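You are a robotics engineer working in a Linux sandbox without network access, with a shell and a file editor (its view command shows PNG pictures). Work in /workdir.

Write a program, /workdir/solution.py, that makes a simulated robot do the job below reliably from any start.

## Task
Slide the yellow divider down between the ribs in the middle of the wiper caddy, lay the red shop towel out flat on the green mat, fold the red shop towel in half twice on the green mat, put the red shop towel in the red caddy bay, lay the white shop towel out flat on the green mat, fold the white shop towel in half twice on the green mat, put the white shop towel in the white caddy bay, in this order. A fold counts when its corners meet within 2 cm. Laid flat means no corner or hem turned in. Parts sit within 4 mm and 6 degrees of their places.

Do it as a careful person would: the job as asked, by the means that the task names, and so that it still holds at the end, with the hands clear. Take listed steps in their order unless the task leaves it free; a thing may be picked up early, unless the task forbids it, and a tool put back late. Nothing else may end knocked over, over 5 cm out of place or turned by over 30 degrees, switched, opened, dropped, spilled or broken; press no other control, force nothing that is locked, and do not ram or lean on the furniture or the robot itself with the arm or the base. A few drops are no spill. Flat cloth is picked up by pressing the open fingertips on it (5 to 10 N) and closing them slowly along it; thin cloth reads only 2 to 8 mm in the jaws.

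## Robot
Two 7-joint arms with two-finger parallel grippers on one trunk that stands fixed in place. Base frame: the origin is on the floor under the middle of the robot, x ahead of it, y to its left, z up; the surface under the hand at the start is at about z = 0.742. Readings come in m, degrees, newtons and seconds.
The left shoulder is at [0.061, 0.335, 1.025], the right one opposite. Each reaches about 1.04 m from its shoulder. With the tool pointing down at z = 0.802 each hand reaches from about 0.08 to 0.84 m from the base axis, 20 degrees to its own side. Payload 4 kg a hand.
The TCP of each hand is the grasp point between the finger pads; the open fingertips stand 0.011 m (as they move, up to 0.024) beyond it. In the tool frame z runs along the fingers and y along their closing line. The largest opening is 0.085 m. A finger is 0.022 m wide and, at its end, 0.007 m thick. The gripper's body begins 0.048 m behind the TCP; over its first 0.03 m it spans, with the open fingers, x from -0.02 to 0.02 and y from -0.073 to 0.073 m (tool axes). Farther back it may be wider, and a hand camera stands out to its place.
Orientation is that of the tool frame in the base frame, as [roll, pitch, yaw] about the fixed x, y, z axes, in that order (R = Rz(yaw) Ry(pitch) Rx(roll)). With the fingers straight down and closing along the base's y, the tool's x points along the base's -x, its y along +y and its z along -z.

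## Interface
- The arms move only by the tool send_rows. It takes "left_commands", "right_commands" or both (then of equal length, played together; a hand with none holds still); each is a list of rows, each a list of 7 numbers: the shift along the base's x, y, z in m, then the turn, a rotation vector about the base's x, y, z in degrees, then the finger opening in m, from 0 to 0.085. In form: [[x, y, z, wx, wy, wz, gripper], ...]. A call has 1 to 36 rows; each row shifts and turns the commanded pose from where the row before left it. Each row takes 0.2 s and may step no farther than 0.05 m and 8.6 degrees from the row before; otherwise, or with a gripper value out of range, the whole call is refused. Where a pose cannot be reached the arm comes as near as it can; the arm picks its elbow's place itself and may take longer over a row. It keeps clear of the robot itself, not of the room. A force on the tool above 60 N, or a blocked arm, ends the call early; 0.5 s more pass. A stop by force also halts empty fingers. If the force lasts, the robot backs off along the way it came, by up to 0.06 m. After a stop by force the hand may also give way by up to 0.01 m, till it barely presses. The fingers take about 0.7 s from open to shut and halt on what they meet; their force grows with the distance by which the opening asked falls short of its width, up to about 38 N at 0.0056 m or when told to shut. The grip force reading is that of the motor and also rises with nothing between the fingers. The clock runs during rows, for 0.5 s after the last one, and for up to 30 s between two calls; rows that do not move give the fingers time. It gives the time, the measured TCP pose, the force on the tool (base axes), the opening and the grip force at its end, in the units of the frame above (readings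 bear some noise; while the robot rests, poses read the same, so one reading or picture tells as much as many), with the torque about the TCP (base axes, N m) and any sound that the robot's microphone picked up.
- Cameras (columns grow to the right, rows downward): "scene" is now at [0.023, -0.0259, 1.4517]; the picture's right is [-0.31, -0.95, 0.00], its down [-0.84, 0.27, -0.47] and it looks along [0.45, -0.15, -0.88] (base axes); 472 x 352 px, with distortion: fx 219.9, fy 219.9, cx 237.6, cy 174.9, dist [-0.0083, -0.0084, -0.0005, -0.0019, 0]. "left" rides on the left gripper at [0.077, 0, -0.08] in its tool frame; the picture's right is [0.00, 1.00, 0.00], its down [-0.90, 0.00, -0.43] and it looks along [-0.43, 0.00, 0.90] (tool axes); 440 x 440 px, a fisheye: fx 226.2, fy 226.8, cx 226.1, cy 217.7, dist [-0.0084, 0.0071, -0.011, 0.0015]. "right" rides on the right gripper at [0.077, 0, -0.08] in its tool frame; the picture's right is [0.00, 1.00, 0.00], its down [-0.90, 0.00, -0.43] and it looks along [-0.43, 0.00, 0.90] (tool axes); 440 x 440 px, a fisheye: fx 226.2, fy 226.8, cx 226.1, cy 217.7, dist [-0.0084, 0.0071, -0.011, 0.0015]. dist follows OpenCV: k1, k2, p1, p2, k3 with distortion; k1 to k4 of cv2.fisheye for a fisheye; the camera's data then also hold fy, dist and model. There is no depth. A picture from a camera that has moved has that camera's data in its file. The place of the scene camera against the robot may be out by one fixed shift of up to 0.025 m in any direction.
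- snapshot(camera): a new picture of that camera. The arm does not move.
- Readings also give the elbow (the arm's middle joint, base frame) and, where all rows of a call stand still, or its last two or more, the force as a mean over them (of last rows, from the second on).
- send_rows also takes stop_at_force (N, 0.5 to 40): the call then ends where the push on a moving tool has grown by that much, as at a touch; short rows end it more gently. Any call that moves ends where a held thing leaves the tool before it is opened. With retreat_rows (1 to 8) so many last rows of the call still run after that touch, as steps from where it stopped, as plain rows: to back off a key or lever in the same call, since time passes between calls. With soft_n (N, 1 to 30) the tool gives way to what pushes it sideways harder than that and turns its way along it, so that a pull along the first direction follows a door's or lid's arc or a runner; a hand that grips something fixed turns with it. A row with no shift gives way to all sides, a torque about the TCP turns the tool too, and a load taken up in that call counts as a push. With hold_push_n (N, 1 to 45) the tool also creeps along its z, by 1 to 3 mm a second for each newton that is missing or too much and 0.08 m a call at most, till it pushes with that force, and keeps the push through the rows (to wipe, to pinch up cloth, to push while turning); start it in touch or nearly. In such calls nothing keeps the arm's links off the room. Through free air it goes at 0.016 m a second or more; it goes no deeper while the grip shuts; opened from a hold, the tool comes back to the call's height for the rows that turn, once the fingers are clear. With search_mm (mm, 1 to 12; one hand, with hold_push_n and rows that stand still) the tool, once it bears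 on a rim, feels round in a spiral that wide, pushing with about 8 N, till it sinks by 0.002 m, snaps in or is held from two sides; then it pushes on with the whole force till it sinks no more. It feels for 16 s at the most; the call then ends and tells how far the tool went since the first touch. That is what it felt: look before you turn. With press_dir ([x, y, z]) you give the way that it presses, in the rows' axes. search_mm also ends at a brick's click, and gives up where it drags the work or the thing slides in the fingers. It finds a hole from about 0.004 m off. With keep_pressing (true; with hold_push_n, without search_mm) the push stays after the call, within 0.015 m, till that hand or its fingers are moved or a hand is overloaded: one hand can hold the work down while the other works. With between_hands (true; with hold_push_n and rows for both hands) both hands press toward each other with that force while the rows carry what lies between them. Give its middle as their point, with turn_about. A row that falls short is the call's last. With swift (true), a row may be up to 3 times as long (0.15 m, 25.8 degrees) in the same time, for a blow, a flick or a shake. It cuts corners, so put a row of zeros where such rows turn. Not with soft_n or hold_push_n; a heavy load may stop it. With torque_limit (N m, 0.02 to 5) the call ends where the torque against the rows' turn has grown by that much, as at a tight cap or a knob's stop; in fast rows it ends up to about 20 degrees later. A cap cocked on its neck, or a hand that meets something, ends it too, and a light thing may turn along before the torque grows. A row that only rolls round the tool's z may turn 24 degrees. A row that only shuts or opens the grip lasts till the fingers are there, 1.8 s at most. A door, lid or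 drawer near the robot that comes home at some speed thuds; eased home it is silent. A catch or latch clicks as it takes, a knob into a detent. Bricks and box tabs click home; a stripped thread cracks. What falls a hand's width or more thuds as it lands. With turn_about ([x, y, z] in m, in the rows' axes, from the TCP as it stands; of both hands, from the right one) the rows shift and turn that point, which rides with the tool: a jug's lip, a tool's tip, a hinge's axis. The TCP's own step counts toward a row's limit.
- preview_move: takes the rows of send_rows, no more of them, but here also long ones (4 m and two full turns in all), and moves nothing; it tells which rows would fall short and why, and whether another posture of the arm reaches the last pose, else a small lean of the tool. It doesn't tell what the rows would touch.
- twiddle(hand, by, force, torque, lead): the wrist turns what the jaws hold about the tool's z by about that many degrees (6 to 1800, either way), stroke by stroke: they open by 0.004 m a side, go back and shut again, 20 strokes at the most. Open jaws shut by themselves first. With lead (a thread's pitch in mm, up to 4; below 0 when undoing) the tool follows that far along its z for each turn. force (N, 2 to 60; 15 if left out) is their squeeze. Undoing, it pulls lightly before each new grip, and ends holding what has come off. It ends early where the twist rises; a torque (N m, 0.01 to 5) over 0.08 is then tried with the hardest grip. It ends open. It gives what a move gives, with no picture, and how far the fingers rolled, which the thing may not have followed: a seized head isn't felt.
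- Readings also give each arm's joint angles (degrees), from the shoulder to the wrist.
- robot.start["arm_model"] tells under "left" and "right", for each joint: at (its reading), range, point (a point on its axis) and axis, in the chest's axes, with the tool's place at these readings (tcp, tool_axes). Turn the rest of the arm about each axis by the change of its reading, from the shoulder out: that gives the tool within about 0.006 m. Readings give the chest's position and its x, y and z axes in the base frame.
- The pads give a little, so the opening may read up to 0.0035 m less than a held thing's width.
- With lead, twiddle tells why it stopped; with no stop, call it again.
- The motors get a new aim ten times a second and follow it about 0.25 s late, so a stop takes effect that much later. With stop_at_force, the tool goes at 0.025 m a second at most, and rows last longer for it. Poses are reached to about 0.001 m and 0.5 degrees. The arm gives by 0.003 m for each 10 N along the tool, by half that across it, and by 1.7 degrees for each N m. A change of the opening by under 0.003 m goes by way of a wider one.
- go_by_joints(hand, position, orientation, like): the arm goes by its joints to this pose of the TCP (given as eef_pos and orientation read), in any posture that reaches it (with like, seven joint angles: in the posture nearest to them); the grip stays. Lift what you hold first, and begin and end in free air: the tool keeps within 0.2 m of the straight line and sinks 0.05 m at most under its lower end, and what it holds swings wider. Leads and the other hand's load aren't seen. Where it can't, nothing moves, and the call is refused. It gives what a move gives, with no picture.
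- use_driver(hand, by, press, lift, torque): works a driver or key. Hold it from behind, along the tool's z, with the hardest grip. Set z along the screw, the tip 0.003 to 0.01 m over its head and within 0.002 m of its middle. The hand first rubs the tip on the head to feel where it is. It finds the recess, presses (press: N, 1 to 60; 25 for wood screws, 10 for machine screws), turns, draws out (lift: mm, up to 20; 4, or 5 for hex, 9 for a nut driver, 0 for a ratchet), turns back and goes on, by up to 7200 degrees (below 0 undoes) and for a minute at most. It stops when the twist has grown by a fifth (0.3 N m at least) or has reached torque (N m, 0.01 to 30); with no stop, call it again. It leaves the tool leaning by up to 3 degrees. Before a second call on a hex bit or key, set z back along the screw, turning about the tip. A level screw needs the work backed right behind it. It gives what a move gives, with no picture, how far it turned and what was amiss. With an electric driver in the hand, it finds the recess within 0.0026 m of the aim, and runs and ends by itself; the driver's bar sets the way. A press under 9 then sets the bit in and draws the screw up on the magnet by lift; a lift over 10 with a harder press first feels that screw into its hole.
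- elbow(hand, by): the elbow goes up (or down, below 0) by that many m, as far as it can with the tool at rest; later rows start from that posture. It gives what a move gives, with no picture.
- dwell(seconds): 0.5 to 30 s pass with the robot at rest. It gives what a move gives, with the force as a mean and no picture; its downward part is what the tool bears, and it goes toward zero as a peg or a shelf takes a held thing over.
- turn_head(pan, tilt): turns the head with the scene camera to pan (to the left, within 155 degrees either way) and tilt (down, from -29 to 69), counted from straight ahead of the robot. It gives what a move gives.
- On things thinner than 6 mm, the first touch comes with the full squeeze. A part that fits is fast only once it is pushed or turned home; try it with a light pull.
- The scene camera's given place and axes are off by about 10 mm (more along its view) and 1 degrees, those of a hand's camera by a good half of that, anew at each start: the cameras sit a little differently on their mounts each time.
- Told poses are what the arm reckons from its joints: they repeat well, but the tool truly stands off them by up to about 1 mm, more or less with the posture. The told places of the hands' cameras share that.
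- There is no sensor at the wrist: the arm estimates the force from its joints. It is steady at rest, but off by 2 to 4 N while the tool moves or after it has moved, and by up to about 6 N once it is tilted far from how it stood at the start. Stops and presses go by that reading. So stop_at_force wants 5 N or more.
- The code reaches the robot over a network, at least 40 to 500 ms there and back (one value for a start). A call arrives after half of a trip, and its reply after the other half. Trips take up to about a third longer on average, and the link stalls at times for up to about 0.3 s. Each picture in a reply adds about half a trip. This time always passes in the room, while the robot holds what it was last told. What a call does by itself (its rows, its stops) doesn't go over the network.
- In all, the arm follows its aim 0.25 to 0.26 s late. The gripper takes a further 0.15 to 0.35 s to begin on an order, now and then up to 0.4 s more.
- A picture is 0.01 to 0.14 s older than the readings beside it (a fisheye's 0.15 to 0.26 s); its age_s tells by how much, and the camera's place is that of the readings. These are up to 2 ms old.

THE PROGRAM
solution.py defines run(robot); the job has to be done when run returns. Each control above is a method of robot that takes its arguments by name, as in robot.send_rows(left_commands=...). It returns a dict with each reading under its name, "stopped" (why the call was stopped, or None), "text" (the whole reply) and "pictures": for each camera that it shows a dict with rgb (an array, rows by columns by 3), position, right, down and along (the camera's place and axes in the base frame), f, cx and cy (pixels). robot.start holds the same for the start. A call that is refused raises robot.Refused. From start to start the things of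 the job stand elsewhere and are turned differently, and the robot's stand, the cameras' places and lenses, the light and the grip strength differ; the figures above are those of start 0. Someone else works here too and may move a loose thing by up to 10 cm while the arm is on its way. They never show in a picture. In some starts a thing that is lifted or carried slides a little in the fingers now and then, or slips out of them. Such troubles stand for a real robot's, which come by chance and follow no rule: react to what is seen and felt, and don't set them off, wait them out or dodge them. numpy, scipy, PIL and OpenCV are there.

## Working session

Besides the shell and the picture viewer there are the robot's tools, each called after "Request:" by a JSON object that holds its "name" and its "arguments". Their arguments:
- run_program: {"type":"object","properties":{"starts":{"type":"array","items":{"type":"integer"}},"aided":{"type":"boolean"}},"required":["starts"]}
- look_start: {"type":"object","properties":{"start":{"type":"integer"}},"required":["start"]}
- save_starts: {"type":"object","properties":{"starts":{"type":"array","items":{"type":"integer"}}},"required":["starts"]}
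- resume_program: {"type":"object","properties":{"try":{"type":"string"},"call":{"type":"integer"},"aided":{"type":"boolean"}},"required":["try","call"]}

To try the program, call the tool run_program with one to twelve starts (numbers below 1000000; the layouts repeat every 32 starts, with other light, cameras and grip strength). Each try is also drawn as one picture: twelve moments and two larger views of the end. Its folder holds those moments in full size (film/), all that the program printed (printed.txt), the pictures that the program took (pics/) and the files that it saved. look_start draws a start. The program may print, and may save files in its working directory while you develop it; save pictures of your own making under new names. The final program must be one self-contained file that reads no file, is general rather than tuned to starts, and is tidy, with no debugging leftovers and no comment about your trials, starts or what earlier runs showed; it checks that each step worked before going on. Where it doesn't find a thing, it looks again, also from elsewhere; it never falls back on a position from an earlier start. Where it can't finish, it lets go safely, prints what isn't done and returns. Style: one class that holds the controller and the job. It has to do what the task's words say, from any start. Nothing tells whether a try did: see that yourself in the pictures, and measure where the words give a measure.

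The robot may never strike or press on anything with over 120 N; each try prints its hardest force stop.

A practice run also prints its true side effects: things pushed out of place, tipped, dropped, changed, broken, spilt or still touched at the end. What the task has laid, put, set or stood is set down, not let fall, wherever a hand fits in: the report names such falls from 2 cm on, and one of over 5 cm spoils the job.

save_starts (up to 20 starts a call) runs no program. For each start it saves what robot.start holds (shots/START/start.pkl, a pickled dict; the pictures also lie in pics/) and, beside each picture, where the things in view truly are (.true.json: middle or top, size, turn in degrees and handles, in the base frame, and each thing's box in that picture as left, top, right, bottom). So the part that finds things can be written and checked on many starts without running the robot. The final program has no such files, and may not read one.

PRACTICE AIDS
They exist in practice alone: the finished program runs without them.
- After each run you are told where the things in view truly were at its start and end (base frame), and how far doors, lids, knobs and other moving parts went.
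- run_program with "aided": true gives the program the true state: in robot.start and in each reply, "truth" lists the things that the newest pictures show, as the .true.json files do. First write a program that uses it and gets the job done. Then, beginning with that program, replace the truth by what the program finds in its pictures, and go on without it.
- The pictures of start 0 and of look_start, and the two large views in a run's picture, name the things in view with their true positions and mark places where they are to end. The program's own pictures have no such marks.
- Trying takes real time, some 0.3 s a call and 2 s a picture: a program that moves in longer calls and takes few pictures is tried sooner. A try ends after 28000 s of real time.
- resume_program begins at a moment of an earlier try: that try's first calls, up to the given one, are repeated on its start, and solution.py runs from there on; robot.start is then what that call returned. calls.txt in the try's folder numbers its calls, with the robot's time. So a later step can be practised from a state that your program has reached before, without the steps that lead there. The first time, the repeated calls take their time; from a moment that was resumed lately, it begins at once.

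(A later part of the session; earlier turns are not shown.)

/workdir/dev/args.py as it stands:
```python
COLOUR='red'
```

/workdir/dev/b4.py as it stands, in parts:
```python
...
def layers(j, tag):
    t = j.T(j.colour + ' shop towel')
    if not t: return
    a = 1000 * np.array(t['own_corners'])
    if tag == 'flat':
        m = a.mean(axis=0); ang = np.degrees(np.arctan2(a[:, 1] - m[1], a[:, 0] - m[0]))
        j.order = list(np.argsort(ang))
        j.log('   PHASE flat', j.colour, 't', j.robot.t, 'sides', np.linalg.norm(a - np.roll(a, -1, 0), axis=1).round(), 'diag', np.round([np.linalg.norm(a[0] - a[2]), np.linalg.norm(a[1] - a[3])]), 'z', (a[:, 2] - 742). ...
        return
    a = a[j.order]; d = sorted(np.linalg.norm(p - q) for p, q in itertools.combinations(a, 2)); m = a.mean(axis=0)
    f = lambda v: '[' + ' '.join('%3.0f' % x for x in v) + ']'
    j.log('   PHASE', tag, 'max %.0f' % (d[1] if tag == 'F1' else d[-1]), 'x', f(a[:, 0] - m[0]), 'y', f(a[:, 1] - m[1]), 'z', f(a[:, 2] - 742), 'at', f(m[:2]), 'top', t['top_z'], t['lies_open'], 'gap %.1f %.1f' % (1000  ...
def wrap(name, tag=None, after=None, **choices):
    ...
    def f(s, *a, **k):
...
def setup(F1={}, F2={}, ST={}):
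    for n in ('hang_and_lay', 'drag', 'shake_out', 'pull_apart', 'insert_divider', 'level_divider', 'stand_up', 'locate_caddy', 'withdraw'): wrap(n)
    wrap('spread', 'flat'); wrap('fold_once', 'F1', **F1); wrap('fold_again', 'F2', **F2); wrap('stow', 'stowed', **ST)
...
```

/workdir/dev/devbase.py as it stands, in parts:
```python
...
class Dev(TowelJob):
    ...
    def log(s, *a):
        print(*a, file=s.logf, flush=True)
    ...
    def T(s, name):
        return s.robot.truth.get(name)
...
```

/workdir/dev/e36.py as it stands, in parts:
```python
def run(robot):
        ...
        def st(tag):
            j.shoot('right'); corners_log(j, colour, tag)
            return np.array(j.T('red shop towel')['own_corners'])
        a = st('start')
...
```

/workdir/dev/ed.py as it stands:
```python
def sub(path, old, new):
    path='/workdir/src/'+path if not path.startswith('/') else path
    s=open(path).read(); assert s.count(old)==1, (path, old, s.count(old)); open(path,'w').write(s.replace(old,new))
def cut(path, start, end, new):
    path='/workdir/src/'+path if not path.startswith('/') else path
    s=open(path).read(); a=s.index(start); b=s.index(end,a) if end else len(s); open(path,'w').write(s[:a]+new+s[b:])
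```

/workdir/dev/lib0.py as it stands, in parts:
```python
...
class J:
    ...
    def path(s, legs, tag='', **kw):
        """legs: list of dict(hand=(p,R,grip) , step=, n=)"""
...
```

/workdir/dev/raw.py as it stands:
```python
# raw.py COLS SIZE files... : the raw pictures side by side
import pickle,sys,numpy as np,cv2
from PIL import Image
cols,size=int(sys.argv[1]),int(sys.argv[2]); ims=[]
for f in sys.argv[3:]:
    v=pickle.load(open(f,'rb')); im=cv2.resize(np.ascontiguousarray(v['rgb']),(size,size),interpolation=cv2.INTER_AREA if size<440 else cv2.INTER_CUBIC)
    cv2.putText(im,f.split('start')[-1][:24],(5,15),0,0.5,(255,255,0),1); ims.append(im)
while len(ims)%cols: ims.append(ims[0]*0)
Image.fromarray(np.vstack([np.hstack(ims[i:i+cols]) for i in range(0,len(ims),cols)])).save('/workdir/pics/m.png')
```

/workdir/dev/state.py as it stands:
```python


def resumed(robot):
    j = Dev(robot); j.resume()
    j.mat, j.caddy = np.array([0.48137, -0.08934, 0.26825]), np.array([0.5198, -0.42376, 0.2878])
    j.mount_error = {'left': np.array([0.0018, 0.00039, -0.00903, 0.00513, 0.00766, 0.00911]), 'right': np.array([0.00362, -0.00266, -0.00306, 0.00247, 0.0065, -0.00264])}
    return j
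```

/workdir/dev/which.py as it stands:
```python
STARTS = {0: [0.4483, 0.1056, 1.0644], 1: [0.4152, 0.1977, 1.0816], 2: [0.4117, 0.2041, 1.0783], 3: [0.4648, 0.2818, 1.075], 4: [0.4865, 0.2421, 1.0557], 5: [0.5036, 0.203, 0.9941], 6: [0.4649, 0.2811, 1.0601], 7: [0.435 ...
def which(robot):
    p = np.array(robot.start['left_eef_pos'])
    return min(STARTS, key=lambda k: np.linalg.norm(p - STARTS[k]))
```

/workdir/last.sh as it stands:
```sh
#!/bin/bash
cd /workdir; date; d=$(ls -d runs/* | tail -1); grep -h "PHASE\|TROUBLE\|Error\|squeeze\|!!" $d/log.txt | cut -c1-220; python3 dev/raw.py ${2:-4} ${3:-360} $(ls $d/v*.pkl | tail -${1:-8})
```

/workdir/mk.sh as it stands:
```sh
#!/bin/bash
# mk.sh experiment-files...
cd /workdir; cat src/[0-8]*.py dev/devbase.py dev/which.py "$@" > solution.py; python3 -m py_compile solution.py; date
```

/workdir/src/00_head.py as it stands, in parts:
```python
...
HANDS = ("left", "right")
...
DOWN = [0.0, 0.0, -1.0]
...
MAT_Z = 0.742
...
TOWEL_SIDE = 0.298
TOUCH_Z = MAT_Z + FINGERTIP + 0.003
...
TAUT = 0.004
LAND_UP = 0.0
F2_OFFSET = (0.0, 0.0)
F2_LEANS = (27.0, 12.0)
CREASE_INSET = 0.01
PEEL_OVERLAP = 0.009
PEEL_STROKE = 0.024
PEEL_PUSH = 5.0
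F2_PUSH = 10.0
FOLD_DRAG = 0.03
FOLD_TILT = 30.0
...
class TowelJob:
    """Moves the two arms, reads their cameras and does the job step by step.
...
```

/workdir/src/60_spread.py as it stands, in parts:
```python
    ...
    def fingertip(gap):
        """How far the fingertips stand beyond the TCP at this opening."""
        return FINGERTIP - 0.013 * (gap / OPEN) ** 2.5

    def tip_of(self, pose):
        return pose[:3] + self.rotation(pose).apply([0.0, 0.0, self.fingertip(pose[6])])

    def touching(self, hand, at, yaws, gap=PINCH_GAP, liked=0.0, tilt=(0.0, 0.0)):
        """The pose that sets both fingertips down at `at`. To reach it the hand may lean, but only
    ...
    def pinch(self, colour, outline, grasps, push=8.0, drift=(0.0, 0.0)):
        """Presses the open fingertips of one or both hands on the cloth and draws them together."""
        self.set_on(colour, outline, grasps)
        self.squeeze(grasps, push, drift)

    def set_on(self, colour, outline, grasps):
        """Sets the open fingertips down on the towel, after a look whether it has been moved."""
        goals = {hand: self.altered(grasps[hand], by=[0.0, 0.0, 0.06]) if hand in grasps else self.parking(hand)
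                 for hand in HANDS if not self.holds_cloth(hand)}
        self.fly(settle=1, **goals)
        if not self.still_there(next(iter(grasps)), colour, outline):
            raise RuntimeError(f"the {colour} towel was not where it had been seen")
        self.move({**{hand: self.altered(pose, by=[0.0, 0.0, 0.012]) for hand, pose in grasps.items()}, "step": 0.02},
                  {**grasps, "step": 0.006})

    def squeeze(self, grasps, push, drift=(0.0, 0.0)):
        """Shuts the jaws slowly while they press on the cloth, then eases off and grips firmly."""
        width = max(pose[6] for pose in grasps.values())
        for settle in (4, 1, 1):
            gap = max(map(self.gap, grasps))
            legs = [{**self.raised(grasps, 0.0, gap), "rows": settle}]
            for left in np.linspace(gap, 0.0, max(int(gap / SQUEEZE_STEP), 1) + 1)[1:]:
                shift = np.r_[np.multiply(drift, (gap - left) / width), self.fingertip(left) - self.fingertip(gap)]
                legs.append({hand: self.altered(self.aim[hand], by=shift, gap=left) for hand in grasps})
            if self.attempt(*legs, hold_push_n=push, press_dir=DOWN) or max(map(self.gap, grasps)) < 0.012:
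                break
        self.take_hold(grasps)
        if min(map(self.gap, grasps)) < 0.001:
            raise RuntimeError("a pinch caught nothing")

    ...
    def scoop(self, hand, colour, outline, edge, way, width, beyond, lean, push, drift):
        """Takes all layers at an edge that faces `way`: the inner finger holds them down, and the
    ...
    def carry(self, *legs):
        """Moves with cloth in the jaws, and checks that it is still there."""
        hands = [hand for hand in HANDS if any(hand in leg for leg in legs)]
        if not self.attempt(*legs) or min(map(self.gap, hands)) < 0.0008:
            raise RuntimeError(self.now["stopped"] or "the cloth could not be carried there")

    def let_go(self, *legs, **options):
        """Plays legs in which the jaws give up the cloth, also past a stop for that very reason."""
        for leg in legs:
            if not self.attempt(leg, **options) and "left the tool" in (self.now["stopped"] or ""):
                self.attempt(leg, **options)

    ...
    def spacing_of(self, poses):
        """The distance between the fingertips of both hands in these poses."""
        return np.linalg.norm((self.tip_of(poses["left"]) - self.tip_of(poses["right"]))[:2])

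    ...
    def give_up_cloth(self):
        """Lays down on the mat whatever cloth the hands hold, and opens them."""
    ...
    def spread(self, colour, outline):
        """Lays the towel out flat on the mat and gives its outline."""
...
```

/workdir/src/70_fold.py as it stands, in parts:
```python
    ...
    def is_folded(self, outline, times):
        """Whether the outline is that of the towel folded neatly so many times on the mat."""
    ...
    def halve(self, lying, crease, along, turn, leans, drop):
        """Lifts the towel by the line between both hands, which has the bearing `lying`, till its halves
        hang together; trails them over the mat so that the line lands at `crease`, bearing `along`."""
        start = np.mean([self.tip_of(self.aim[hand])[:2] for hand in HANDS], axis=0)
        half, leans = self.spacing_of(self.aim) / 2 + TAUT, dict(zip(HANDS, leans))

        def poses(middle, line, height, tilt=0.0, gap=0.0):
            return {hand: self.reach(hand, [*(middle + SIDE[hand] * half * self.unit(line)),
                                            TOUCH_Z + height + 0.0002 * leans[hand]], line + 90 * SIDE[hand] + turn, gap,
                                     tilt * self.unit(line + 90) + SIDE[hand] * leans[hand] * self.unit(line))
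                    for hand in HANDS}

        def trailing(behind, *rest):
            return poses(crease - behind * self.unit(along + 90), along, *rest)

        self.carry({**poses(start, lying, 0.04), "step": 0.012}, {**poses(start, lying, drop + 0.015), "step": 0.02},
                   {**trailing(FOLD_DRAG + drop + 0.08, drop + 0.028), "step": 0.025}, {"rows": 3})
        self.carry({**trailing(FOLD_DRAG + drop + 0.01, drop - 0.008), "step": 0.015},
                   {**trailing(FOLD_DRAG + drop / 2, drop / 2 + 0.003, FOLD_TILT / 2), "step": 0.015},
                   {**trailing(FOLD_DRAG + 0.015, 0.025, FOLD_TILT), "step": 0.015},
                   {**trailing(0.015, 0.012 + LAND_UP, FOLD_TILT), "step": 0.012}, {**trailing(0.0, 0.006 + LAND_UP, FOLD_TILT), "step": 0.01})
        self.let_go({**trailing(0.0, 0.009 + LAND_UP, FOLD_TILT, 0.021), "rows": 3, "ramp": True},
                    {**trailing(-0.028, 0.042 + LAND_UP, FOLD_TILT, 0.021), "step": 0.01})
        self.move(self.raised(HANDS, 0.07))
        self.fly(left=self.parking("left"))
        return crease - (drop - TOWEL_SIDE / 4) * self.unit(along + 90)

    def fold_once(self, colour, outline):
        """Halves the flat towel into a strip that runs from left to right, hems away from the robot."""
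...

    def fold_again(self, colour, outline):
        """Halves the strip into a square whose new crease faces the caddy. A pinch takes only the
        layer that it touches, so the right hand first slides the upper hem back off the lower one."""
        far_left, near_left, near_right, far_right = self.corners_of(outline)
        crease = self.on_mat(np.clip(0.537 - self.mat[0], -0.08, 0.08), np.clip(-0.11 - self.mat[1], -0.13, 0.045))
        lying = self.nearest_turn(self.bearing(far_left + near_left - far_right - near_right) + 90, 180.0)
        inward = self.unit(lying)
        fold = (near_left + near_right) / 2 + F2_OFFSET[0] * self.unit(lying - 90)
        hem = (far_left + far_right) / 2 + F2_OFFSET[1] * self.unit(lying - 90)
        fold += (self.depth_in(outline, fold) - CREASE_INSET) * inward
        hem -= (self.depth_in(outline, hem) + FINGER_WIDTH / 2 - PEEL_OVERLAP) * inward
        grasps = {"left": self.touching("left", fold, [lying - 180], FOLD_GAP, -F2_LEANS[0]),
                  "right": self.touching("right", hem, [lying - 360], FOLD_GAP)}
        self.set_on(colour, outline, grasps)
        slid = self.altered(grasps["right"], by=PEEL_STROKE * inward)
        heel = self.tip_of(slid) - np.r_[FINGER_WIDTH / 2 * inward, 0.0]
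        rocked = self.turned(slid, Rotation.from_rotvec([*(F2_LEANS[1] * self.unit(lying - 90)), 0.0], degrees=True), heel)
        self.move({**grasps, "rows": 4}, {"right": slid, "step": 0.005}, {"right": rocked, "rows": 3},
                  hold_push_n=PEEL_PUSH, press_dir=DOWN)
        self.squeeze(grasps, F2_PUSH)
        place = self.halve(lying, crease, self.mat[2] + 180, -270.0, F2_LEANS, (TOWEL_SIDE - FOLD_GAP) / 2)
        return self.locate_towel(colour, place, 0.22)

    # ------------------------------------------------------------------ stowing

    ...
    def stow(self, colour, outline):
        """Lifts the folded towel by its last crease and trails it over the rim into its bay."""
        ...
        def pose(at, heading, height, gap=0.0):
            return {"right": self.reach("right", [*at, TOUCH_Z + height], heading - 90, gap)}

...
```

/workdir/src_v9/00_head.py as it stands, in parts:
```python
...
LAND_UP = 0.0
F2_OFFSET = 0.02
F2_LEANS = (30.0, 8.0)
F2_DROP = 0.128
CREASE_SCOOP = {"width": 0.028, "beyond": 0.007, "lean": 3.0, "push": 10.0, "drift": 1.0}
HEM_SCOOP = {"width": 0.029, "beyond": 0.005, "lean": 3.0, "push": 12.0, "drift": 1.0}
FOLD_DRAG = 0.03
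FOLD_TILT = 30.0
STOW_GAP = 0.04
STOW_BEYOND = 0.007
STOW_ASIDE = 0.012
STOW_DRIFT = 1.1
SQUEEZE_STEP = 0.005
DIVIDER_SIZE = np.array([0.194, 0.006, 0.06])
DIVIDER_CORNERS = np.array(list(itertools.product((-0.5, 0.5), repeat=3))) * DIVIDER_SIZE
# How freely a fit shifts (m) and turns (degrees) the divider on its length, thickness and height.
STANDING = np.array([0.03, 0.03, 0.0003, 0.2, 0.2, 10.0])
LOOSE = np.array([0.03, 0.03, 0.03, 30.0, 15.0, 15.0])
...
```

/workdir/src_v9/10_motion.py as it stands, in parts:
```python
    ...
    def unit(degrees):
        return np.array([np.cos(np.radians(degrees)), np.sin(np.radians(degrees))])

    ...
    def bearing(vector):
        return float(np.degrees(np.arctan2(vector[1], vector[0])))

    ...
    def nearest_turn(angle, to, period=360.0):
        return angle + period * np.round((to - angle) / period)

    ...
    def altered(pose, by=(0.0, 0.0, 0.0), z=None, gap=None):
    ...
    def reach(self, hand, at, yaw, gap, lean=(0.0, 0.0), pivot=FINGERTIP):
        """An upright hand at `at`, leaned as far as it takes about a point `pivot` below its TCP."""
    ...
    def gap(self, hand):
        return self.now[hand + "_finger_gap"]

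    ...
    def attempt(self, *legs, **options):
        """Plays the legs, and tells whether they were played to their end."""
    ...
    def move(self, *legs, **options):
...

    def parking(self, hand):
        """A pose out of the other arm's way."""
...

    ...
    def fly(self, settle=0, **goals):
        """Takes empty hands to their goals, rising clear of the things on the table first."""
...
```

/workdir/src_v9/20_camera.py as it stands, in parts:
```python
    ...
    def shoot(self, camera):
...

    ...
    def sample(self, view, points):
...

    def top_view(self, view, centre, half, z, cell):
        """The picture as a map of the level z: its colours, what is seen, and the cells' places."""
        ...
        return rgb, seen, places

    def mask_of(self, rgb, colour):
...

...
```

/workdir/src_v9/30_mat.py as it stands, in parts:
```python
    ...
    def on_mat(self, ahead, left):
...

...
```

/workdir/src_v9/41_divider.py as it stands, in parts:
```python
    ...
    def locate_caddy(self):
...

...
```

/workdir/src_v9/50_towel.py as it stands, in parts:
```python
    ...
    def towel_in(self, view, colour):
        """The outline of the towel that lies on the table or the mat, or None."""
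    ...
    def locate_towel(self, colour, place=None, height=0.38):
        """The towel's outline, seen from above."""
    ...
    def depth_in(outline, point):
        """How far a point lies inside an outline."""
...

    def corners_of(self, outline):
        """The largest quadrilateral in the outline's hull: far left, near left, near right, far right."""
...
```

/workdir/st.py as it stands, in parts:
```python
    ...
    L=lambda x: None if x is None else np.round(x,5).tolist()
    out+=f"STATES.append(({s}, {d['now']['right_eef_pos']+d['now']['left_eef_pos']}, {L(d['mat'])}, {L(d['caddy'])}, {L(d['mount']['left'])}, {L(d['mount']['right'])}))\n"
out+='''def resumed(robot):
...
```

View /workdir/pics/m.png

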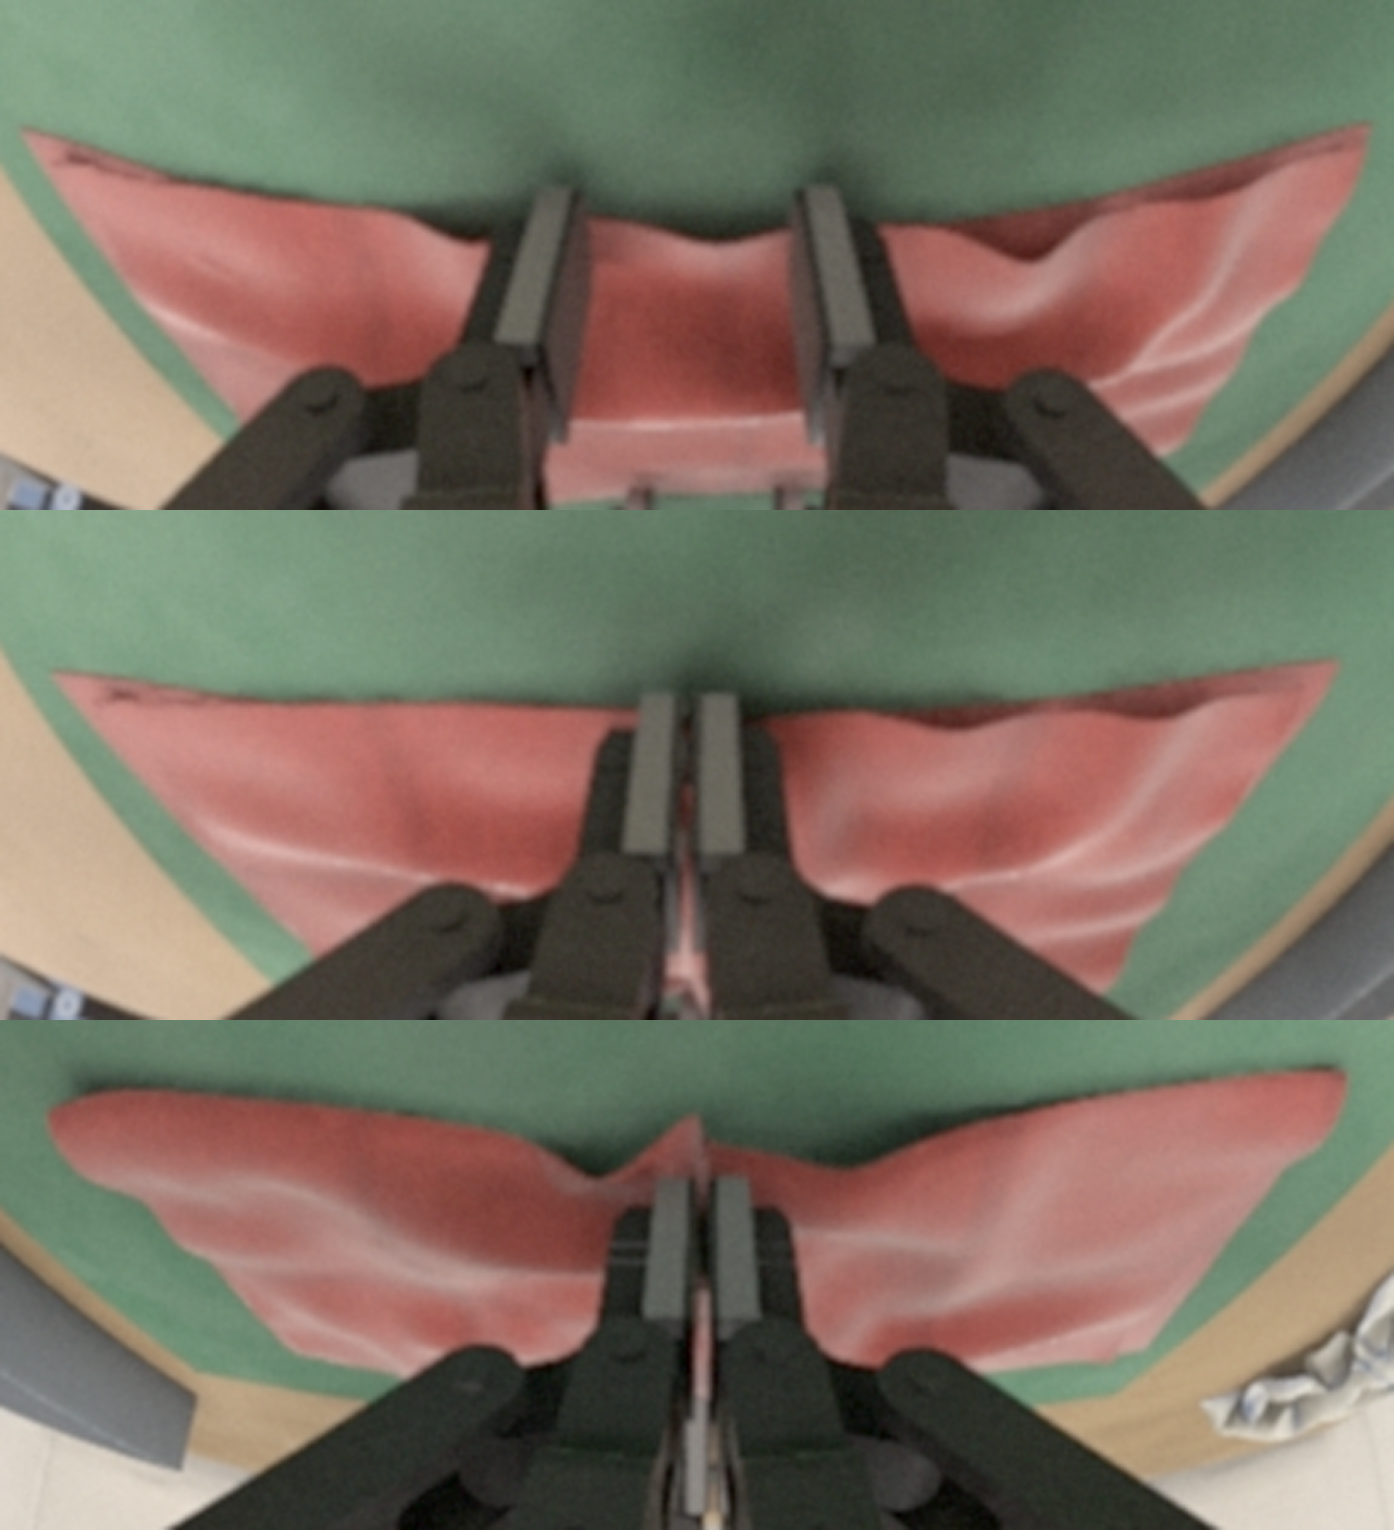

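```bash
cd /workdir && cat > dev/e51.py <<'EOF'
setup()
def spans(j):
    j.shoot('right'); a = 1000 * np.array(j.T('red shop towel')['own_corners'])[j.order]
    return np.array([np.linalg.norm(a[0] - a[3]), np.linalg.norm(a[1] - a[2])]), a
def trial(j, hem, push, gap, inset, dy, step, yaw=-180.0):
    at = hem + [-inset, dy]
    g = j.touching('right', at, [yaw], gap)
    j.move({'right': j.altered(g, by=[0, 0, 0.012]), 'step': 0.03}, {'right': g, 'step': 0.006})
    before, _ = spans(j)
    def ramp(a, b, settle):
        legs = [{'right': j.altered(j.aim['right'], gap=a), 'rows': settle}]
        for left in np.linspace(a, b, max(int(abs(a - b) / step), 1) + 1)[1:]:
            legs.append({'right': j.altered(j.aim['right'], by=[0, 0, j.fingertip(left) - j.fingertip(a)], gap=left)})
        j.attempt(*legs, hold_push_n=push, press_dir=DOWN)
    ramp(gap, 0.008, 5)
    z, got = j.now['right_eef_pos'][2], j.gap('right')
    shut, _ = spans(j)
    ramp(0.008, gap, 1)
    j.attempt({'right': j.altered(j.aim['right'], z=g[2] + 0.012), 'step': 0.012})
    after, a = spans(j)
    j.log('   PHASE try', push, gap, inset, dy, step, 'lower/top gathered', (before - shut).round(), 'left', (before - after).round(), 'now', after.round(), 'z %.4f gap %.4f' % (z, got), 'x', a[:, 0].round())
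def run(robot):
    j = resumed(robot); j.colour = colour = COLOUR
    try:
        o = j.towel_in(j.shoot('right'), colour); layers(j, 'flat')
        o = j.fold_once(colour, o)
        c = j.corners_of(o); hem = (c[0] + c[3]) / 2; hem[0] += j.depth_in(o, hem)
        j.fly(right=j.altered(j.touching('right', hem, [-180.0]), by=[0, 0, 0.03]))
        for t in TRIALS: trial(j, hem, *t)
    except Exception:
        j.log(traceback.format_exc())
TRIALS = [(10, 0.04, -0.003, 0.0, 0.005), (42, 0.04, 0.012, 0.0, 0.005), (20, 0.04, -0.002, 0.008, 0.005), (42, 0.04, 0.0, -0.008, 0.005), (10, 0.07, 0.012, 0.0, 0.005), (42, 0.04, 0.02, 0.008, 0.005), (4, 0.04, 0.012, -0.008, 0.005), (42, 0.04, 0.012, 0.0, 0.002)]
EOF
./mk.sh dev/state.py dev/b4.py dev/e51.py && python3 dev/mock.py runs/070_start1/v0078* | tail -12
```

```text
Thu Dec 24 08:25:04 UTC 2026Traceback (most recent call last):
  File "/workdir/dev/mock.py", line 28, in <module>
    m = Mock(); ns['run'](m); print('mock time', round(m.now['t'] - v['now']['t']))
                ~~~~~~~~~^^^
  File "solution.py", line 1618, in run
    j = resumed(robot); j.colour = colour = COLOUR
                                            ^^^^^^
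NameError: name 'COLOUR' is not defined
```

Request:
{"name": "resume_program", "arguments": {"try": "070_start1", "call": 78, "aided": true}}

```text
start 1: the program crashed; ended at 177 s after 0 calls; force stops 0; side effects: none; picture: runs/078_start1/film.png
truly, at the start (base frame, m): yellow divider middle [0.764, -0.128, 0.774], turned -91.0 degrees; red shop towel middle [0.404, 0.232, 0.754], its own corners [[0.333, 0.3, 0.747], [0.352, 0.215, 0.766], [0.497, 0.167, 0.741], [0.465, 0.313, 0.741]], 27% lying open; green mat top [0.483, -0.09, 0.742], turned -90.0 degrees; red caddy bay top [0.62, -0.425, 0.744], turned -90.0 degrees; white shop towel middle [0.653, 0.291, 0.751], its own corners [[0.562, 0.201, 0.741], [0.713, 0.191, 0.741], [0.751, 0.347, 0.741], [0.627, 0.369, 0.76]], 33% lying open; white caddy bay top [0.42, -0.425, 0.744], turned -90.0 degrees; wiper caddy middle [0.52, -0.425, 0.762], turned -90.0 degrees; divider rest middle [0.764, -0.128, 0.751], turned -91.0 degrees
truly, at the end (base frame, m): yellow divider middle [0.52, -0.424, 0.774], turned -90.0 degrees; red shop towel middle [0.502, -0.072, 0.743], its own corners [[0.338, 0.076, 0.743], [0.36, -0.225, 0.743], [0.654, -0.21, 0.743], [0.638, 0.082, 0.746]], 99% lying open; green mat top [0.483, -0.09, 0.742], turned -90.0 degrees; red caddy bay top [0.62, -0.425, 0.744], turned -90.0 degrees; white shop towel middle [0.653, 0.291, 0.751], its own corners [[0.562, 0.201, 0.741], [0.713, 0.191, 0.741], [0.751, 0.347, 0.741], [0.627, 0.37, 0.76]], 33% lying open; white caddy bay top [0.42, -0.425, 0.744], turned -90.0 degrees; divider rest middle [0.764, -0.128, 0.751], turned -91.0 degrees; wiper caddy middle [0.52, -0.425, 0.762], turned -90.0 degrees
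Traceback (most recent call last):
  File "solution.py", line 1618, in run
    j = resumed(robot); j.colour = colour = COLOUR
                                            ^^^^^^
NameError: name 'COLOUR' is not defined
```

```bash
cd /workdir && ./last.sh
```

```text
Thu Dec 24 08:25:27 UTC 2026ls: cannot access 'runs/078_start1/v*.pkl': No such file or directory
Traceback (most recent call last):
  File "/workdir/dev/raw.py", line 9, in <module>
    Image.fromarray(np.vstack([np.hstack(ims[i:i+cols]) for i in range(0,len(ims),cols)])).save('/workdir/pics/m.png')
                    ~~~~~~~~~^^^^^^^^^^^^^^^^^^^^^^^^^^^^^^^^^^^^^^^^^^^^^^^^^^^^^^^^^^^^
ValueError: need at least one array to concatenate
```

```bash
cd /workdir && ./mk.sh dev/state.py dev/b4.py dev/e51.py dev/args.py && python3 dev/mock.py runs/070_start1/v0078* | tail -12
```

```text
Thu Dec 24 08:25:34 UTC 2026
10
mock time 91
```

Request:
{"name": "resume_program", "arguments": {"try": "070_start1", "call": 78, "aided": true}}

```text
start 1: the program ran to its end; ended at 354 s after 71 calls; force stops 0; side effects: shop wiper is still touched; picture: runs/079_start1/film.png
truly, at the start (base frame, m): yellow divider middle [0.764, -0.128, 0.774], turned -91.0 degrees; red shop towel middle [0.404, 0.232, 0.754], its own corners [[0.333, 0.3, 0.747], [0.352, 0.215, 0.766], [0.497, 0.167, 0.741], [0.465, 0.313, 0.741]], 27% lying open; green mat top [0.483, -0.09, 0.742], turned -90.0 degrees; red caddy bay top [0.62, -0.425, 0.744], turned -90.0 degrees; white shop towel middle [0.653, 0.291, 0.751], its own corners [[0.562, 0.201, 0.741], [0.713, 0.191, 0.741], [0.751, 0.347, 0.741], [0.627, 0.369, 0.76]], 33% lying open; white caddy bay top [0.42, -0.425, 0.744], turned -90.0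 degrees; wiper caddy middle [0.52, -0.425, 0.762], turned -90.0 degrees; divider rest middle [0.764, -0.128, 0.751], turned -91.0 degrees
truly, at the end (base frame, m): yellow divider middle [0.52, -0.424, 0.774], turned -90.0 degrees; red shop towel middle [0.586, -0.069, 0.748], its own corners [[0.687, 0.019, 0.743], [0.676, -0.146, 0.742], [0.664, -0.142, 0.745], [0.674, 0.01, 0.747]], 41% lying open; green mat top [0.483, -0.09, 0.742], turned -90.0 degrees; red caddy bay top [0.62, -0.425, 0.744], turned -90.0 degrees; white shop towel middle [0.653, 0.291, 0.751], its own corners [[0.562, 0.201, 0.741], [0.713, 0.191, 0.741], [0.751, 0.347, 0.741], [0.627, 0.37, 0.76]], 33% lying open; white caddy bay top [0.42, -0.425, 0.744], turned -90.0 degrees; divider rest middle [0.764, -0.128, 0.751], turned -91.0 degrees; wiper caddy middle [0.52, -0.425, 0.762], turned -90.0 degrees
```

```bash
cd /workdir && ./last.sh | grep -v "^\[" 
```

```text
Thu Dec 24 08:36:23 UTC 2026
   PHASE flat red t 0 sides [302. 294. 292. 300.] diag [426. 414.] z [1. 1. 1. 4.] top 0.75 open 0.99
   PHASE F1 max 12 x [  3  -2  -2   0] y [-148 -150 144 154] z [  1   1   5   1] at [617 -68] top 0.757 0.51 gap 85.1 85.1
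   PHASE try 10 0.04 -0.003 0.0 0.005 lower/top gathered [ 7. 29.] left [ 6. 19.] now [296. 275.] z 0.7671 gap 0.0079 x [621. 631. 620. 623.]
   PHASE try 42 0.04 0.012 0.0 0.005 lower/top gathered [20. 36.] left [27. 46.] now [269. 229.] z 0.7674 gap 0.0056 x [645. 655. 645. 638.]
   PHASE try 20 0.04 -0.002 0.008 0.005 lower/top gathered [15. 18.] left [6. 8.] now [263. 222.] z 0.7676 gap 0.0092 x [648. 658. 655. 649.]
   PHASE try 42 0.04 0.0 -0.008 0.005 lower/top gathered [31. 34.] left [41. 40.] now [222. 183.] z 0.7678 gap 0.0096 x [663. 669. 671. 672.]
   PHASE try 10 0.07 0.012 0.0 0.005 lower/top gathered [67. 68.] left [ -5. -11.] now [225. 199.] z 0.7678 gap 0.0112 x [662. 661. 667. 672.]
   PHASE try 42 0.04 0.02 0.008 0.005 lower/top gathered [27. 33.] left [29. 43.] now [197. 145.] z 0.7675 gap 0.0099 x [671. 668. 673. 680.]
   PHASE try 4 0.04 0.012 -0.008 0.005 lower/top gathered [16. 14.] left [ -8. -10.] now [210. 162.] z 0.7681 gap 0.0069 x [666. 667. 676. 682.]
   PHASE try 42 0.04 0.012 0.0 0.002 lower/top gathered [24. 22.] left [43. 12.] now [165. 152.] z 0.7675 gap 0.0069 x [676. 664. 674. 687.]
```

```bash
cd /workdir && sed -n '/def drawn_in/,/def halve/p' src_v8/70_fold.py; cat > /tmp/e5.py <<'EOF'
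import sys; sys.path.insert(0, 'dev')
from ed import *
cut('00_head.py','F2_OFFSET','FOLD_DRAG =','''F2_OFFSET = (0.0, 0.0)
F2_LEANS = (27.0, 6.0)
CREASE_INSET = 0.01
HEM_INSET = 0.012
RIDGE = (0.045, 0.0)
F2_PUSH = 14.0
F2_GAP = 0.04
''')
cut('70_fold.py','    def fold_again','    # ------------------------------------------------------------------ stowing','''    def hem_seen(self, colour, hem, inward):
        """Where the right hand's camera sees the hem cross the line through this point."""
        depths, across = np.arange(-0.04, 0.06, 0.001), self.unit(self.bearing(inward) + 90)
        points = hem + depths[:, None, None] * inward + np.linspace(-0.025, 0.025, 11)[:, None] * across
        rgb, seen = self.sample(self.shoot("right"), np.dstack([points, np.full(points.shape[:2], MAT_Z + 0.003)]))
        cloth = (self.mask_of(rgb, colour) & seen).mean(axis=1) > 0.5
        if cloth[0] or not cloth.any():
            raise RuntimeError(f"the hem of the {colour} towel was not where it had been seen")
        return hem + depths[np.argmax(cloth)] * inward

    def fold_again(self, colour, outline):
        """Halves the strip into a square whose new crease faces the caddy. A pinch leaves a flat
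        lower layer behind, so the left hand first lifts the fold, which rucks both layers up."""
        far_left, near_left, near_right, far_right = self.corners_of(outline)
        crease = self.on_mat(np.clip(0.537 - self.mat[0], -0.08, 0.08), np.clip(-0.11 - self.mat[1], -0.13, 0.045))
        lying = self.nearest_turn(self.bearing(far_left + near_left - far_right - near_right) + 90, 180.0)
        inward = self.unit(lying)
        fold = (near_left + near_right) / 2 + F2_OFFSET[0] * self.unit(lying - 90)
        hem = (far_left + far_right) / 2 + F2_OFFSET[1] * self.unit(lying - 90)
        fold += (self.depth_in(outline, fold) - CREASE_INSET) * inward

        def at_hem(height=0.0):
            grasp = self.touching("right", hem + HEM_INSET * inward, [lying - 360], F2_GAP)
            return {"right": self.altered(grasp, by=[0.0, 0.0, height])}

        self.set_on(colour, outline, {"left": self.touching("left", fold, [lying - 180], F2_GAP, -F2_LEANS[0])}, at_hem(0.06))
        self.squeeze(["left"], 8.0)
        self.carry({"left": self.altered(self.aim["left"], by=[*(RIDGE[1] * inward), RIDGE[0]]), "step": 0.012}, {"rows": 1})
        hem = self.hem_seen(colour, hem, inward)
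        self.move({**at_hem(0.012), "step": 0.02}, {**at_hem(), "step": 0.006})
        self.squeeze(["right"], F2_PUSH)
        place = self.halve(lying, crease, self.mat[2] + 180, -270.0, F2_LEANS, (TOWEL_SIDE - F2_GAP) / 2)
        return self.locate_towel(colour, place, 0.22)

''')
sub('60_spread.py','def set_on(self, colour, outline, grasps):','def set_on(self, colour, outline, grasps, waiting=None):')
sub('60_spread.py','''        self.fly(settle=1, **goals)
        if not self.still_there''','''        self.fly(settle=1, **{**goals, **(waiting or {})})
        if not self.still_there''')
sub('60_spread.py','width = max(pose[6] for pose in grasps.values())','width = max(self.aim[hand][6] for hand in grasps)')
sub('70_fold.py','''        half, leans = self.spacing_of(self.aim) / 2 + TAUT, dict(zip(HANDS, leans))''','''        half = np.linalg.norm(self.tip_of(self.aim["left"]) - self.tip_of(self.aim["right"])) / 2 + TAUT
        leans = dict(zip(HANDS, leans))''')
EOF
python3 /tmp/e5.py && ./mk.sh dev/state.py dev/b4.py dev/e50.py dev/args.py && python3 dev/mock.py runs/070_start1/v0078* | tail -13
```

```text
    def drawn_in(self, hand, colour, corners, inward):
        """How far a pinch has drawn in each corner of its edge; a layer that it missed stays in place."""
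        view, steps, shifts = self.shoot(hand), np.arange(-0.01, 0.04, 0.001), []
        for corner, other in (corners, corners[::-1]):
            points = corner + steps[:, None, None] * self.unit(self.bearing(other - corner))
            points = points + np.arange(0.012, 0.028, 0.002)[:, None] * inward
            rgb, _ = self.sample(view, np.dstack([points, np.full(points.shape[:2], MAT_Z + 0.003)]))
            shifts.append(steps[np.argmax(np.r_[self.mask_of(rgb, colour).mean(axis=1)[:-1] > 0.5, True])])
        return shifts

    def make_sure_of_layers(self, colour, outline, grasps, lying):
        """Where a pinch on the strip has missed the lower layer, strokes its pleat flat again and
        pinches anew, harder and nearer to the edge."""
        corners = self.corners_of(outline)
        for hand, edge in (("right", corners[[0, 3]]), ("left", corners[[1, 2]])):
            outward, grasp = SIDE[hand] * self.unit(lying), grasps[hand]
            for last in (False, False, True):
                if sum(self.drawn_in(hand, colour, edge, -outward)) > 0.016:
                    break
                self.let_go({hand: self.altered(grasp, gap=0.0), "rows": 4}, {hand: grasp, "rows": 9, "ramp": True},
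                            hold_push_n=8, press_dir=DOWN)
                if last:
                    raise RuntimeError(f"the lower layer of the {colour} towel was not caught")
                grasp = self.altered(grasp, by=0.002 * outward)
                self.move(self.raised([hand], 0.012), {hand: self.altered(grasp, by=[0.0, 0.0, 0.012])}, {hand: grasp, "step": 0.006})
                self.squeeze({hand: grasp}, 26.0, (0.0, 0.0))

    def halve(self, colour, outline, ends, crease, along, push, inset, flip, leans, layered):
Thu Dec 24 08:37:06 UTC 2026
8
mock time 67
```

Request:
{"name": "resume_program", "arguments": {"try": "070_start1", "call": 78, "aided": true}}

```text
start 1: the program ran to its end; ended at 256 s after 38 calls; force stops 0; side effects: none; picture: runs/080_start1/film.png
truly, at the start (base frame, m): yellow divider middle [0.764, -0.128, 0.774], turned -91.0 degrees; red shop towel middle [0.404, 0.232, 0.754], its own corners [[0.333, 0.3, 0.747], [0.352, 0.215, 0.766], [0.497, 0.167, 0.741], [0.465, 0.313, 0.741]], 27% lying open; green mat top [0.483, -0.09, 0.742], turned -90.0 degrees; red caddy bay top [0.62, -0.425, 0.744], turned -90.0 degrees; white shop towel middle [0.653, 0.291, 0.751], its own corners [[0.562, 0.201, 0.741], [0.713, 0.191, 0.741], [0.751, 0.347, 0.741], [0.627, 0.369, 0.76]], 33% lying open; white caddy bay top [0.42, -0.425, 0.744], turned -90.0 degrees; wiper caddy middle [0.52, -0.425, 0.762], turned -90.0 degrees; divider rest middle [0.764, -0.128, 0.751], turned -91.0 degrees
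truly, at the end (base frame, m): yellow divider middle [0.52, -0.424, 0.774], turned -90.0 degrees; red shop towel middle [0.535, -0.06, 0.752], its own corners [[0.635, 0.006, 0.743], [0.579, 0.028, 0.744], [0.588, -0.008, 0.743], [0.617, -0.007, 0.746]], 27% lying open; green mat top [0.483, -0.09, 0.742], turned -90.0 degrees; red caddy bay top [0.62, -0.425, 0.744], turned -90.0 degrees; white shop towel middle [0.653, 0.291, 0.751], its own corners [[0.562, 0.201, 0.741], [0.713, 0.191, 0.741], [0.751, 0.347, 0.741], [0.627, 0.37, 0.76]], 33% lying open; white caddy bay top [0.42, -0.425, 0.744], turned -90.0 degrees; divider rest middle [0.764, -0.128, 0.751], turned -91.0 degrees; wiper caddy middle [0.52, -0.425, 0.762], turned -90.0 degrees
```

```bash
cd /workdir && ./last.sh
```

```text
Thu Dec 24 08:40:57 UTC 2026
   PHASE flat red t 0 sides [302. 294. 292. 300.] diag [426. 414.] z [1. 1. 1. 4.] top 0.75 open 0.99
[5] t=187.1 squeeze<squeeze | l10 [0.4943, 0.0589, 0.7673] F=[-2.5, 0.0, 8.1] gap=2.0 g=43.8 j7=36 | r10 [0.5104, -0.2062, 0.7673] F=[-1.6, -0.1, 7.0] gap=1.7 g=43.6 j7=50
   PHASE F1 max 12 x [  3  -1  -3   0] y [-148 -151 144 155] z [  1   1   5   1] at [616 -69] top 0.757 0.51 gap 85.1 85.1
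[18] shoot right squeeze
   PHASE peeled max 300 x [  2  -4  -0   3] y [-146 -148 142 152] z [  1   2   5   1] at [609 -70] top 0.755 0.5 gap 39.9 39.9
[19] t=220.6 squeeze<squeeze | l11 [0.4818, -0.0729, 0.7697] F=[-0.1, 0.8, 7.0] gap=2.6 g=43.8 j7=82
[24] shoot right squeeze
   PHASE peeled max 283 x [  5  -6  -7   7] y [-141 -130 128 142] z [  1   3   4   1] at [579 -67] top 0.815 0.4 gap 1.7 39.9
[25] t=229.9 squeeze<squeeze | r11 [0.5778, -0.0647, 0.7675] F=[0.6, 1.7, 14.6] gap=2.0 g=44.3 j7=-18
   PHASE pinched max 263 x [ -6 -13   3  15] y [-132 -116 118 130] z [  1   2   5   1] at [590 -76] top 0.815 0.38 gap 1.7 2.0
   PHASE hanging max 84 x [-24 -20  12  32] y [-18 -30  29  20] z [ 14  46  73  55] at [600 124] top 0.929 0.12 gap 1.7 2.0
   PHASE laid max 60 x [-25 -16  12  30] y [ 24 -12 -14   2] z [  2   1   4   1] at [604   2] top 0.777 0.26 gap 1.7 2.0
   PHASE F2 max 60 x [-26 -17  12  30] y [ 23 -13 -12   1] z [  2   1   4   1] at [605   5] top 0.78 0.27 gap 85.1 85.1
```

View /workdir/pics/m.png

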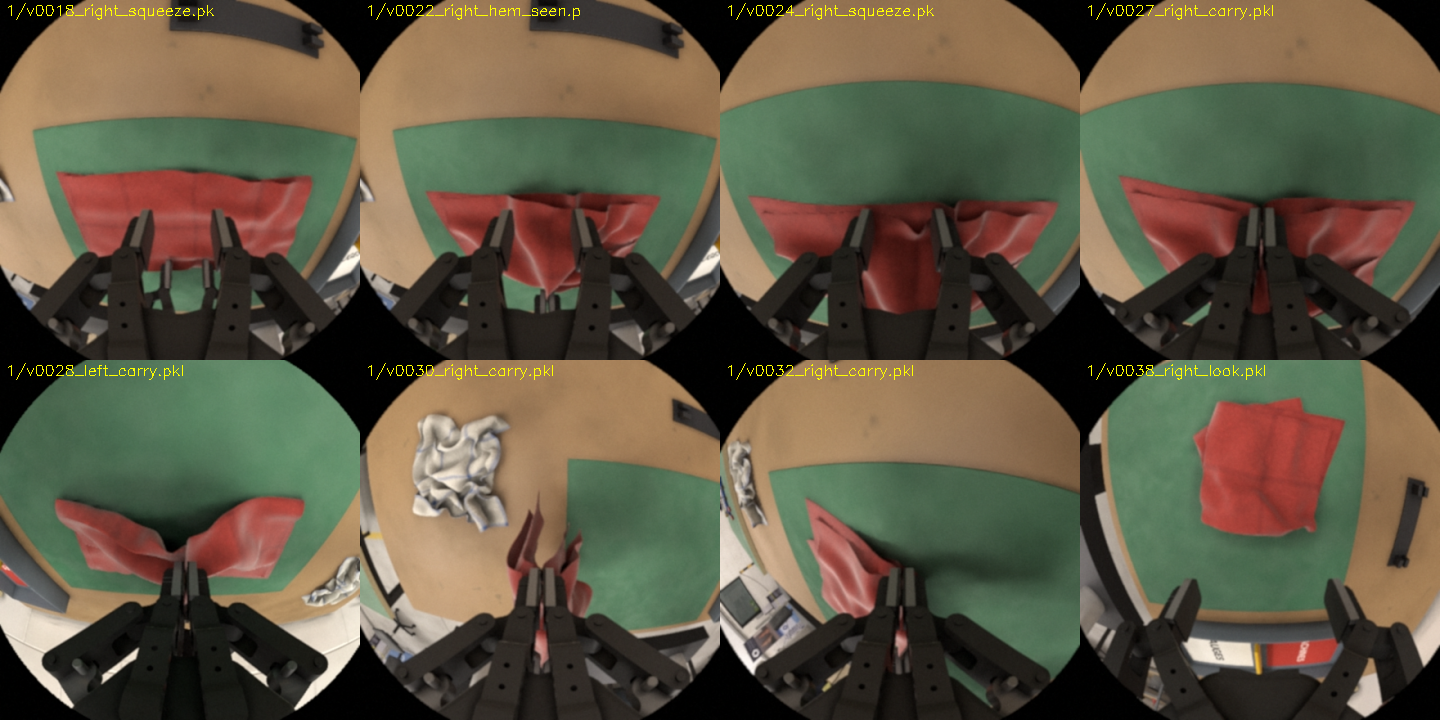

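```bash
cd /workdir && cp -r src src_v10 && cat > /tmp/e6.py <<'EOF'
import sys; sys.path.insert(0, 'dev')
from ed import *
cut('00_head.py','F2_OFFSET','FOLD_DRAG =','''F2_OFFSET = 0.02
F2_LEANS = (30.0, 8.0)
CREASE_SCOOP = {"width": 0.03, "beyond": 0.007, "lean": 3.0, "push": 10.0, "drift": 1.0}
HEM_SCOOP = {"width": 0.042, "beyond": 0.005, "lean": 3.0, "push": 12.0, "drift": 0.95}
END_GAP = 0.046
END_BEYOND = 0.006
END_LEAN = 3.0
END_PUSH = 11.0
END_DRIFT = 1.1
END_INSETS = (0.026, 0.02)
END_SPLAY = 21.0
END_APEX = 0.075
END_TILT = 30.0
END_AIM = 0.01
END_LOOSE = 0.025
''')
cut('70_fold.py','    def hem_seen','    # ------------------------------------------------------------------ stowing','''    def fold_hanging(self, colour, outline):
        far_left, near_left, near_right, far_right = self.corners_of(outline)
        crease = self.on_mat(np.clip(0.537 - self.mat[0], -0.08, 0.08), np.clip(-0.11 - self.mat[1], -0.13, 0.045))
        lying = self.nearest_turn(self.bearing(far_left + near_left - far_right - near_right) + 90, 180.0)
        hem = (far_left + far_right) / 2 + F2_OFFSET * self.unit(lying - 90)
        self.scoop("left", colour, outline, hem + 0.135 * self.unit(lying), lying, **CREASE_SCOOP)
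        tip = self.tip_of(self.aim["left"])
        self.carry({"left": self.reach("left", [*tip[:2], TOUCH_Z + 0.003], lying - 90, 0.0, F2_LEANS[0] * self.unit(lying))})
        self.scoop("right", colour, outline, hem, lying - 180, **HEM_SCOOP)
        place = self.halve(lying, crease, self.mat[2] + 180, -180.0, F2_LEANS, 0.128)
        return self.locate_towel(colour, place, 0.22)

    def corner_near(self, colour, corner, way):
        rgb, seen, places = self.top_view(self.shoot("right"), corner, 0.06, MAT_Z + 0.002, 0.001)
        cloth = cv2.morphologyEx((self.mask_of(rgb, colour) & seen).astype(np.uint8), cv2.MORPH_OPEN, np.ones((5, 5)))
        if not cloth.any():
            return corner
        axes = np.array([self.unit(way), self.unit(way - 90)])
        points = places[cloth > 0] @ axes.T
        points = points[points.sum(axis=1) > points.sum(axis=1).max() - 0.025]
        return np.percentile(points, 97, axis=0) @ axes

    def fold_again(self, colour, outline):
        """Halves the strip into a square by laying its right end on its left one."""
        still, _, near, corner = self.corners_of(outline)
        way = self.bearing(still - corner)
        heading, out = self.unit(way), self.unit(way - 90)
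        edges = {"left": near + END_INSETS[0] * out, "right": corner - END_INSETS[1] * out}
        yaws, splay = {"left": way - 90, "right": way - 270}, {"left": -END_SPLAY, "right": 0.0}
        grasps = {hand: self.touching(hand, edge + (END_GAP / 2 - END_BEYOND - self.depth_in(outline, edge)) * heading,
                                      [yaws[hand]], END_GAP, splay[hand], -END_LEAN * heading)
                  for hand, edge in edges.items()}
        self.pinch(colour, outline, grasps, END_PUSH, END_DRIFT * (END_GAP / 2 - 0.003) * heading)
        start = {hand: self.tip_of(self.aim[hand])[:2] for hand in HANDS}
        short = (END_AIM + END_BEYOND - END_GAP) * heading - END_INSETS[1] * out - start["right"]

        def poses(share, height, tilt, gap=0.0, farther=0.0, roll=0.004):
            return {hand: self.reach(hand, [*(start[hand] + share * (still + short) + farther * heading),
                                            TOUCH_Z + height + roll * (hand == "left")],
                                     yaws[hand], gap, tilt * END_TILT * heading + splay[hand] * out) for hand in HANDS}

        self.carry({**poses(0.04, 0.025, 0.0), "step": 0.01}, {**poses(0.2, 0.7 * END_APEX, 0.0), "step": 0.015},
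                   {**poses(0.45, END_APEX, 0.0), "step": 0.015}, {"rows": 2})
        still = self.corner_near(colour, still, way)
        self.carry({**poses(0.62, 0.85 * END_APEX, 0.5), "step": 0.015}, {**poses(0.85, 0.45 * END_APEX, 0.9), "step": 0.015},
                   {**poses(1.0, 0.01, 1.0, roll=0.012), "step": 0.01})
        self.let_go({**poses(1.0, 0.016, 1.0, END_LOOSE, roll=0.012), "rows": 4, "ramp": True})
        self.move({**poses(1.0, 0.004, 0.0, END_LOOSE, 0.008, 0.016), "step": 0.005},
                  {**poses(1.0, 0.004, 0.0, END_LOOSE, 0.06, 0.016), "step": 0.005},
                  {**poses(1.0, 0.06, 0.0, END_LOOSE, 0.07), "step": 0.015}, poses(1.0, 0.12, 0.0, END_LOOSE, 0.07))
        self.fly(left=self.parking("left"))
        return self.locate_towel(colour, still - 0.07 * (heading + out), 0.22)

''')
EOF
python3 /tmp/e6.py && cat > dev/b5.py <<'EOF'
LIMIT = 470
def carry(s, *legs):
    who, up = [f.function for f in inspect.stack(0)[1:3]]
    second = who == 'halve' and up == 'fold_hanging'
    if (second or who == 'fold_again') and len(legs) == 4: s.shoot('right'); layers(s, 'pinched')
    TowelJob.carry(s, *legs)
    if who == 'stow' and len(legs) == 2: s.shoot('right'); layers(s, 'hung')
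    if second or who == 'fold_again': s.shoot('right'); layers(s, 'hanging' if len(legs) == 4 else 'laid')
Dev.carry = carry
Dev.squeeze = TowelJob.squeeze
def put_away(s, colour):
    o = s.spread(colour, s.locate_towel(colour))
    o = s.fold_once(colour, o)
    s.is_folded(o, 1)
    scheme = s.fold_again if (which(s.robot._r) in (0, 2, 6, 9, 15, 21)) == (colour == 'red') else s.fold_hanging
    for _ in range(2):
        try:
            o = scheme(colour, o); break
        except RuntimeError:
            s.give_up_cloth(); o = s.locate_towel(colour, o.mean(axis=0))
    s.is_folded(o, 2)
    s.locate_caddy()
    s.stow(colour, o)
Dev.put_away = put_away
setup(); wrap('fold_hanging', 'F2h')
EOF
cat > dev/e52.py <<'EOF'
def run(robot):
    j = resumed(robot); j.colour = colour = COLOUR
    try:
        o = j.towel_in(j.shoot('right'), colour); layers(j, 'flat')
        o = getattr(j, SCHEME)(colour, j.fold_once(colour, o))
    except Exception:
        j.log(traceback.format_exc())
SCHEME = 'fold_again'
EOF
echo "SCHEME='fold_hanging'" > /tmp/s.py; ./mk.sh dev/state.py dev/b4.py dev/b5.py dev/e52.py dev/args.py /tmp/s.py && python3 dev/mock.py runs/070_start1/v0078* | tail -13;  ./mk.sh dev/state.py dev/b4.py dev/b5.py dev/e52.py dev/args.py && python3 dev/mock.py runs/070_start1/v0078* | tail -13
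```

```text
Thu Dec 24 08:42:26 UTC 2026
6
mock time 67
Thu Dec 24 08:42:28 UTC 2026
6
mock time 58
```

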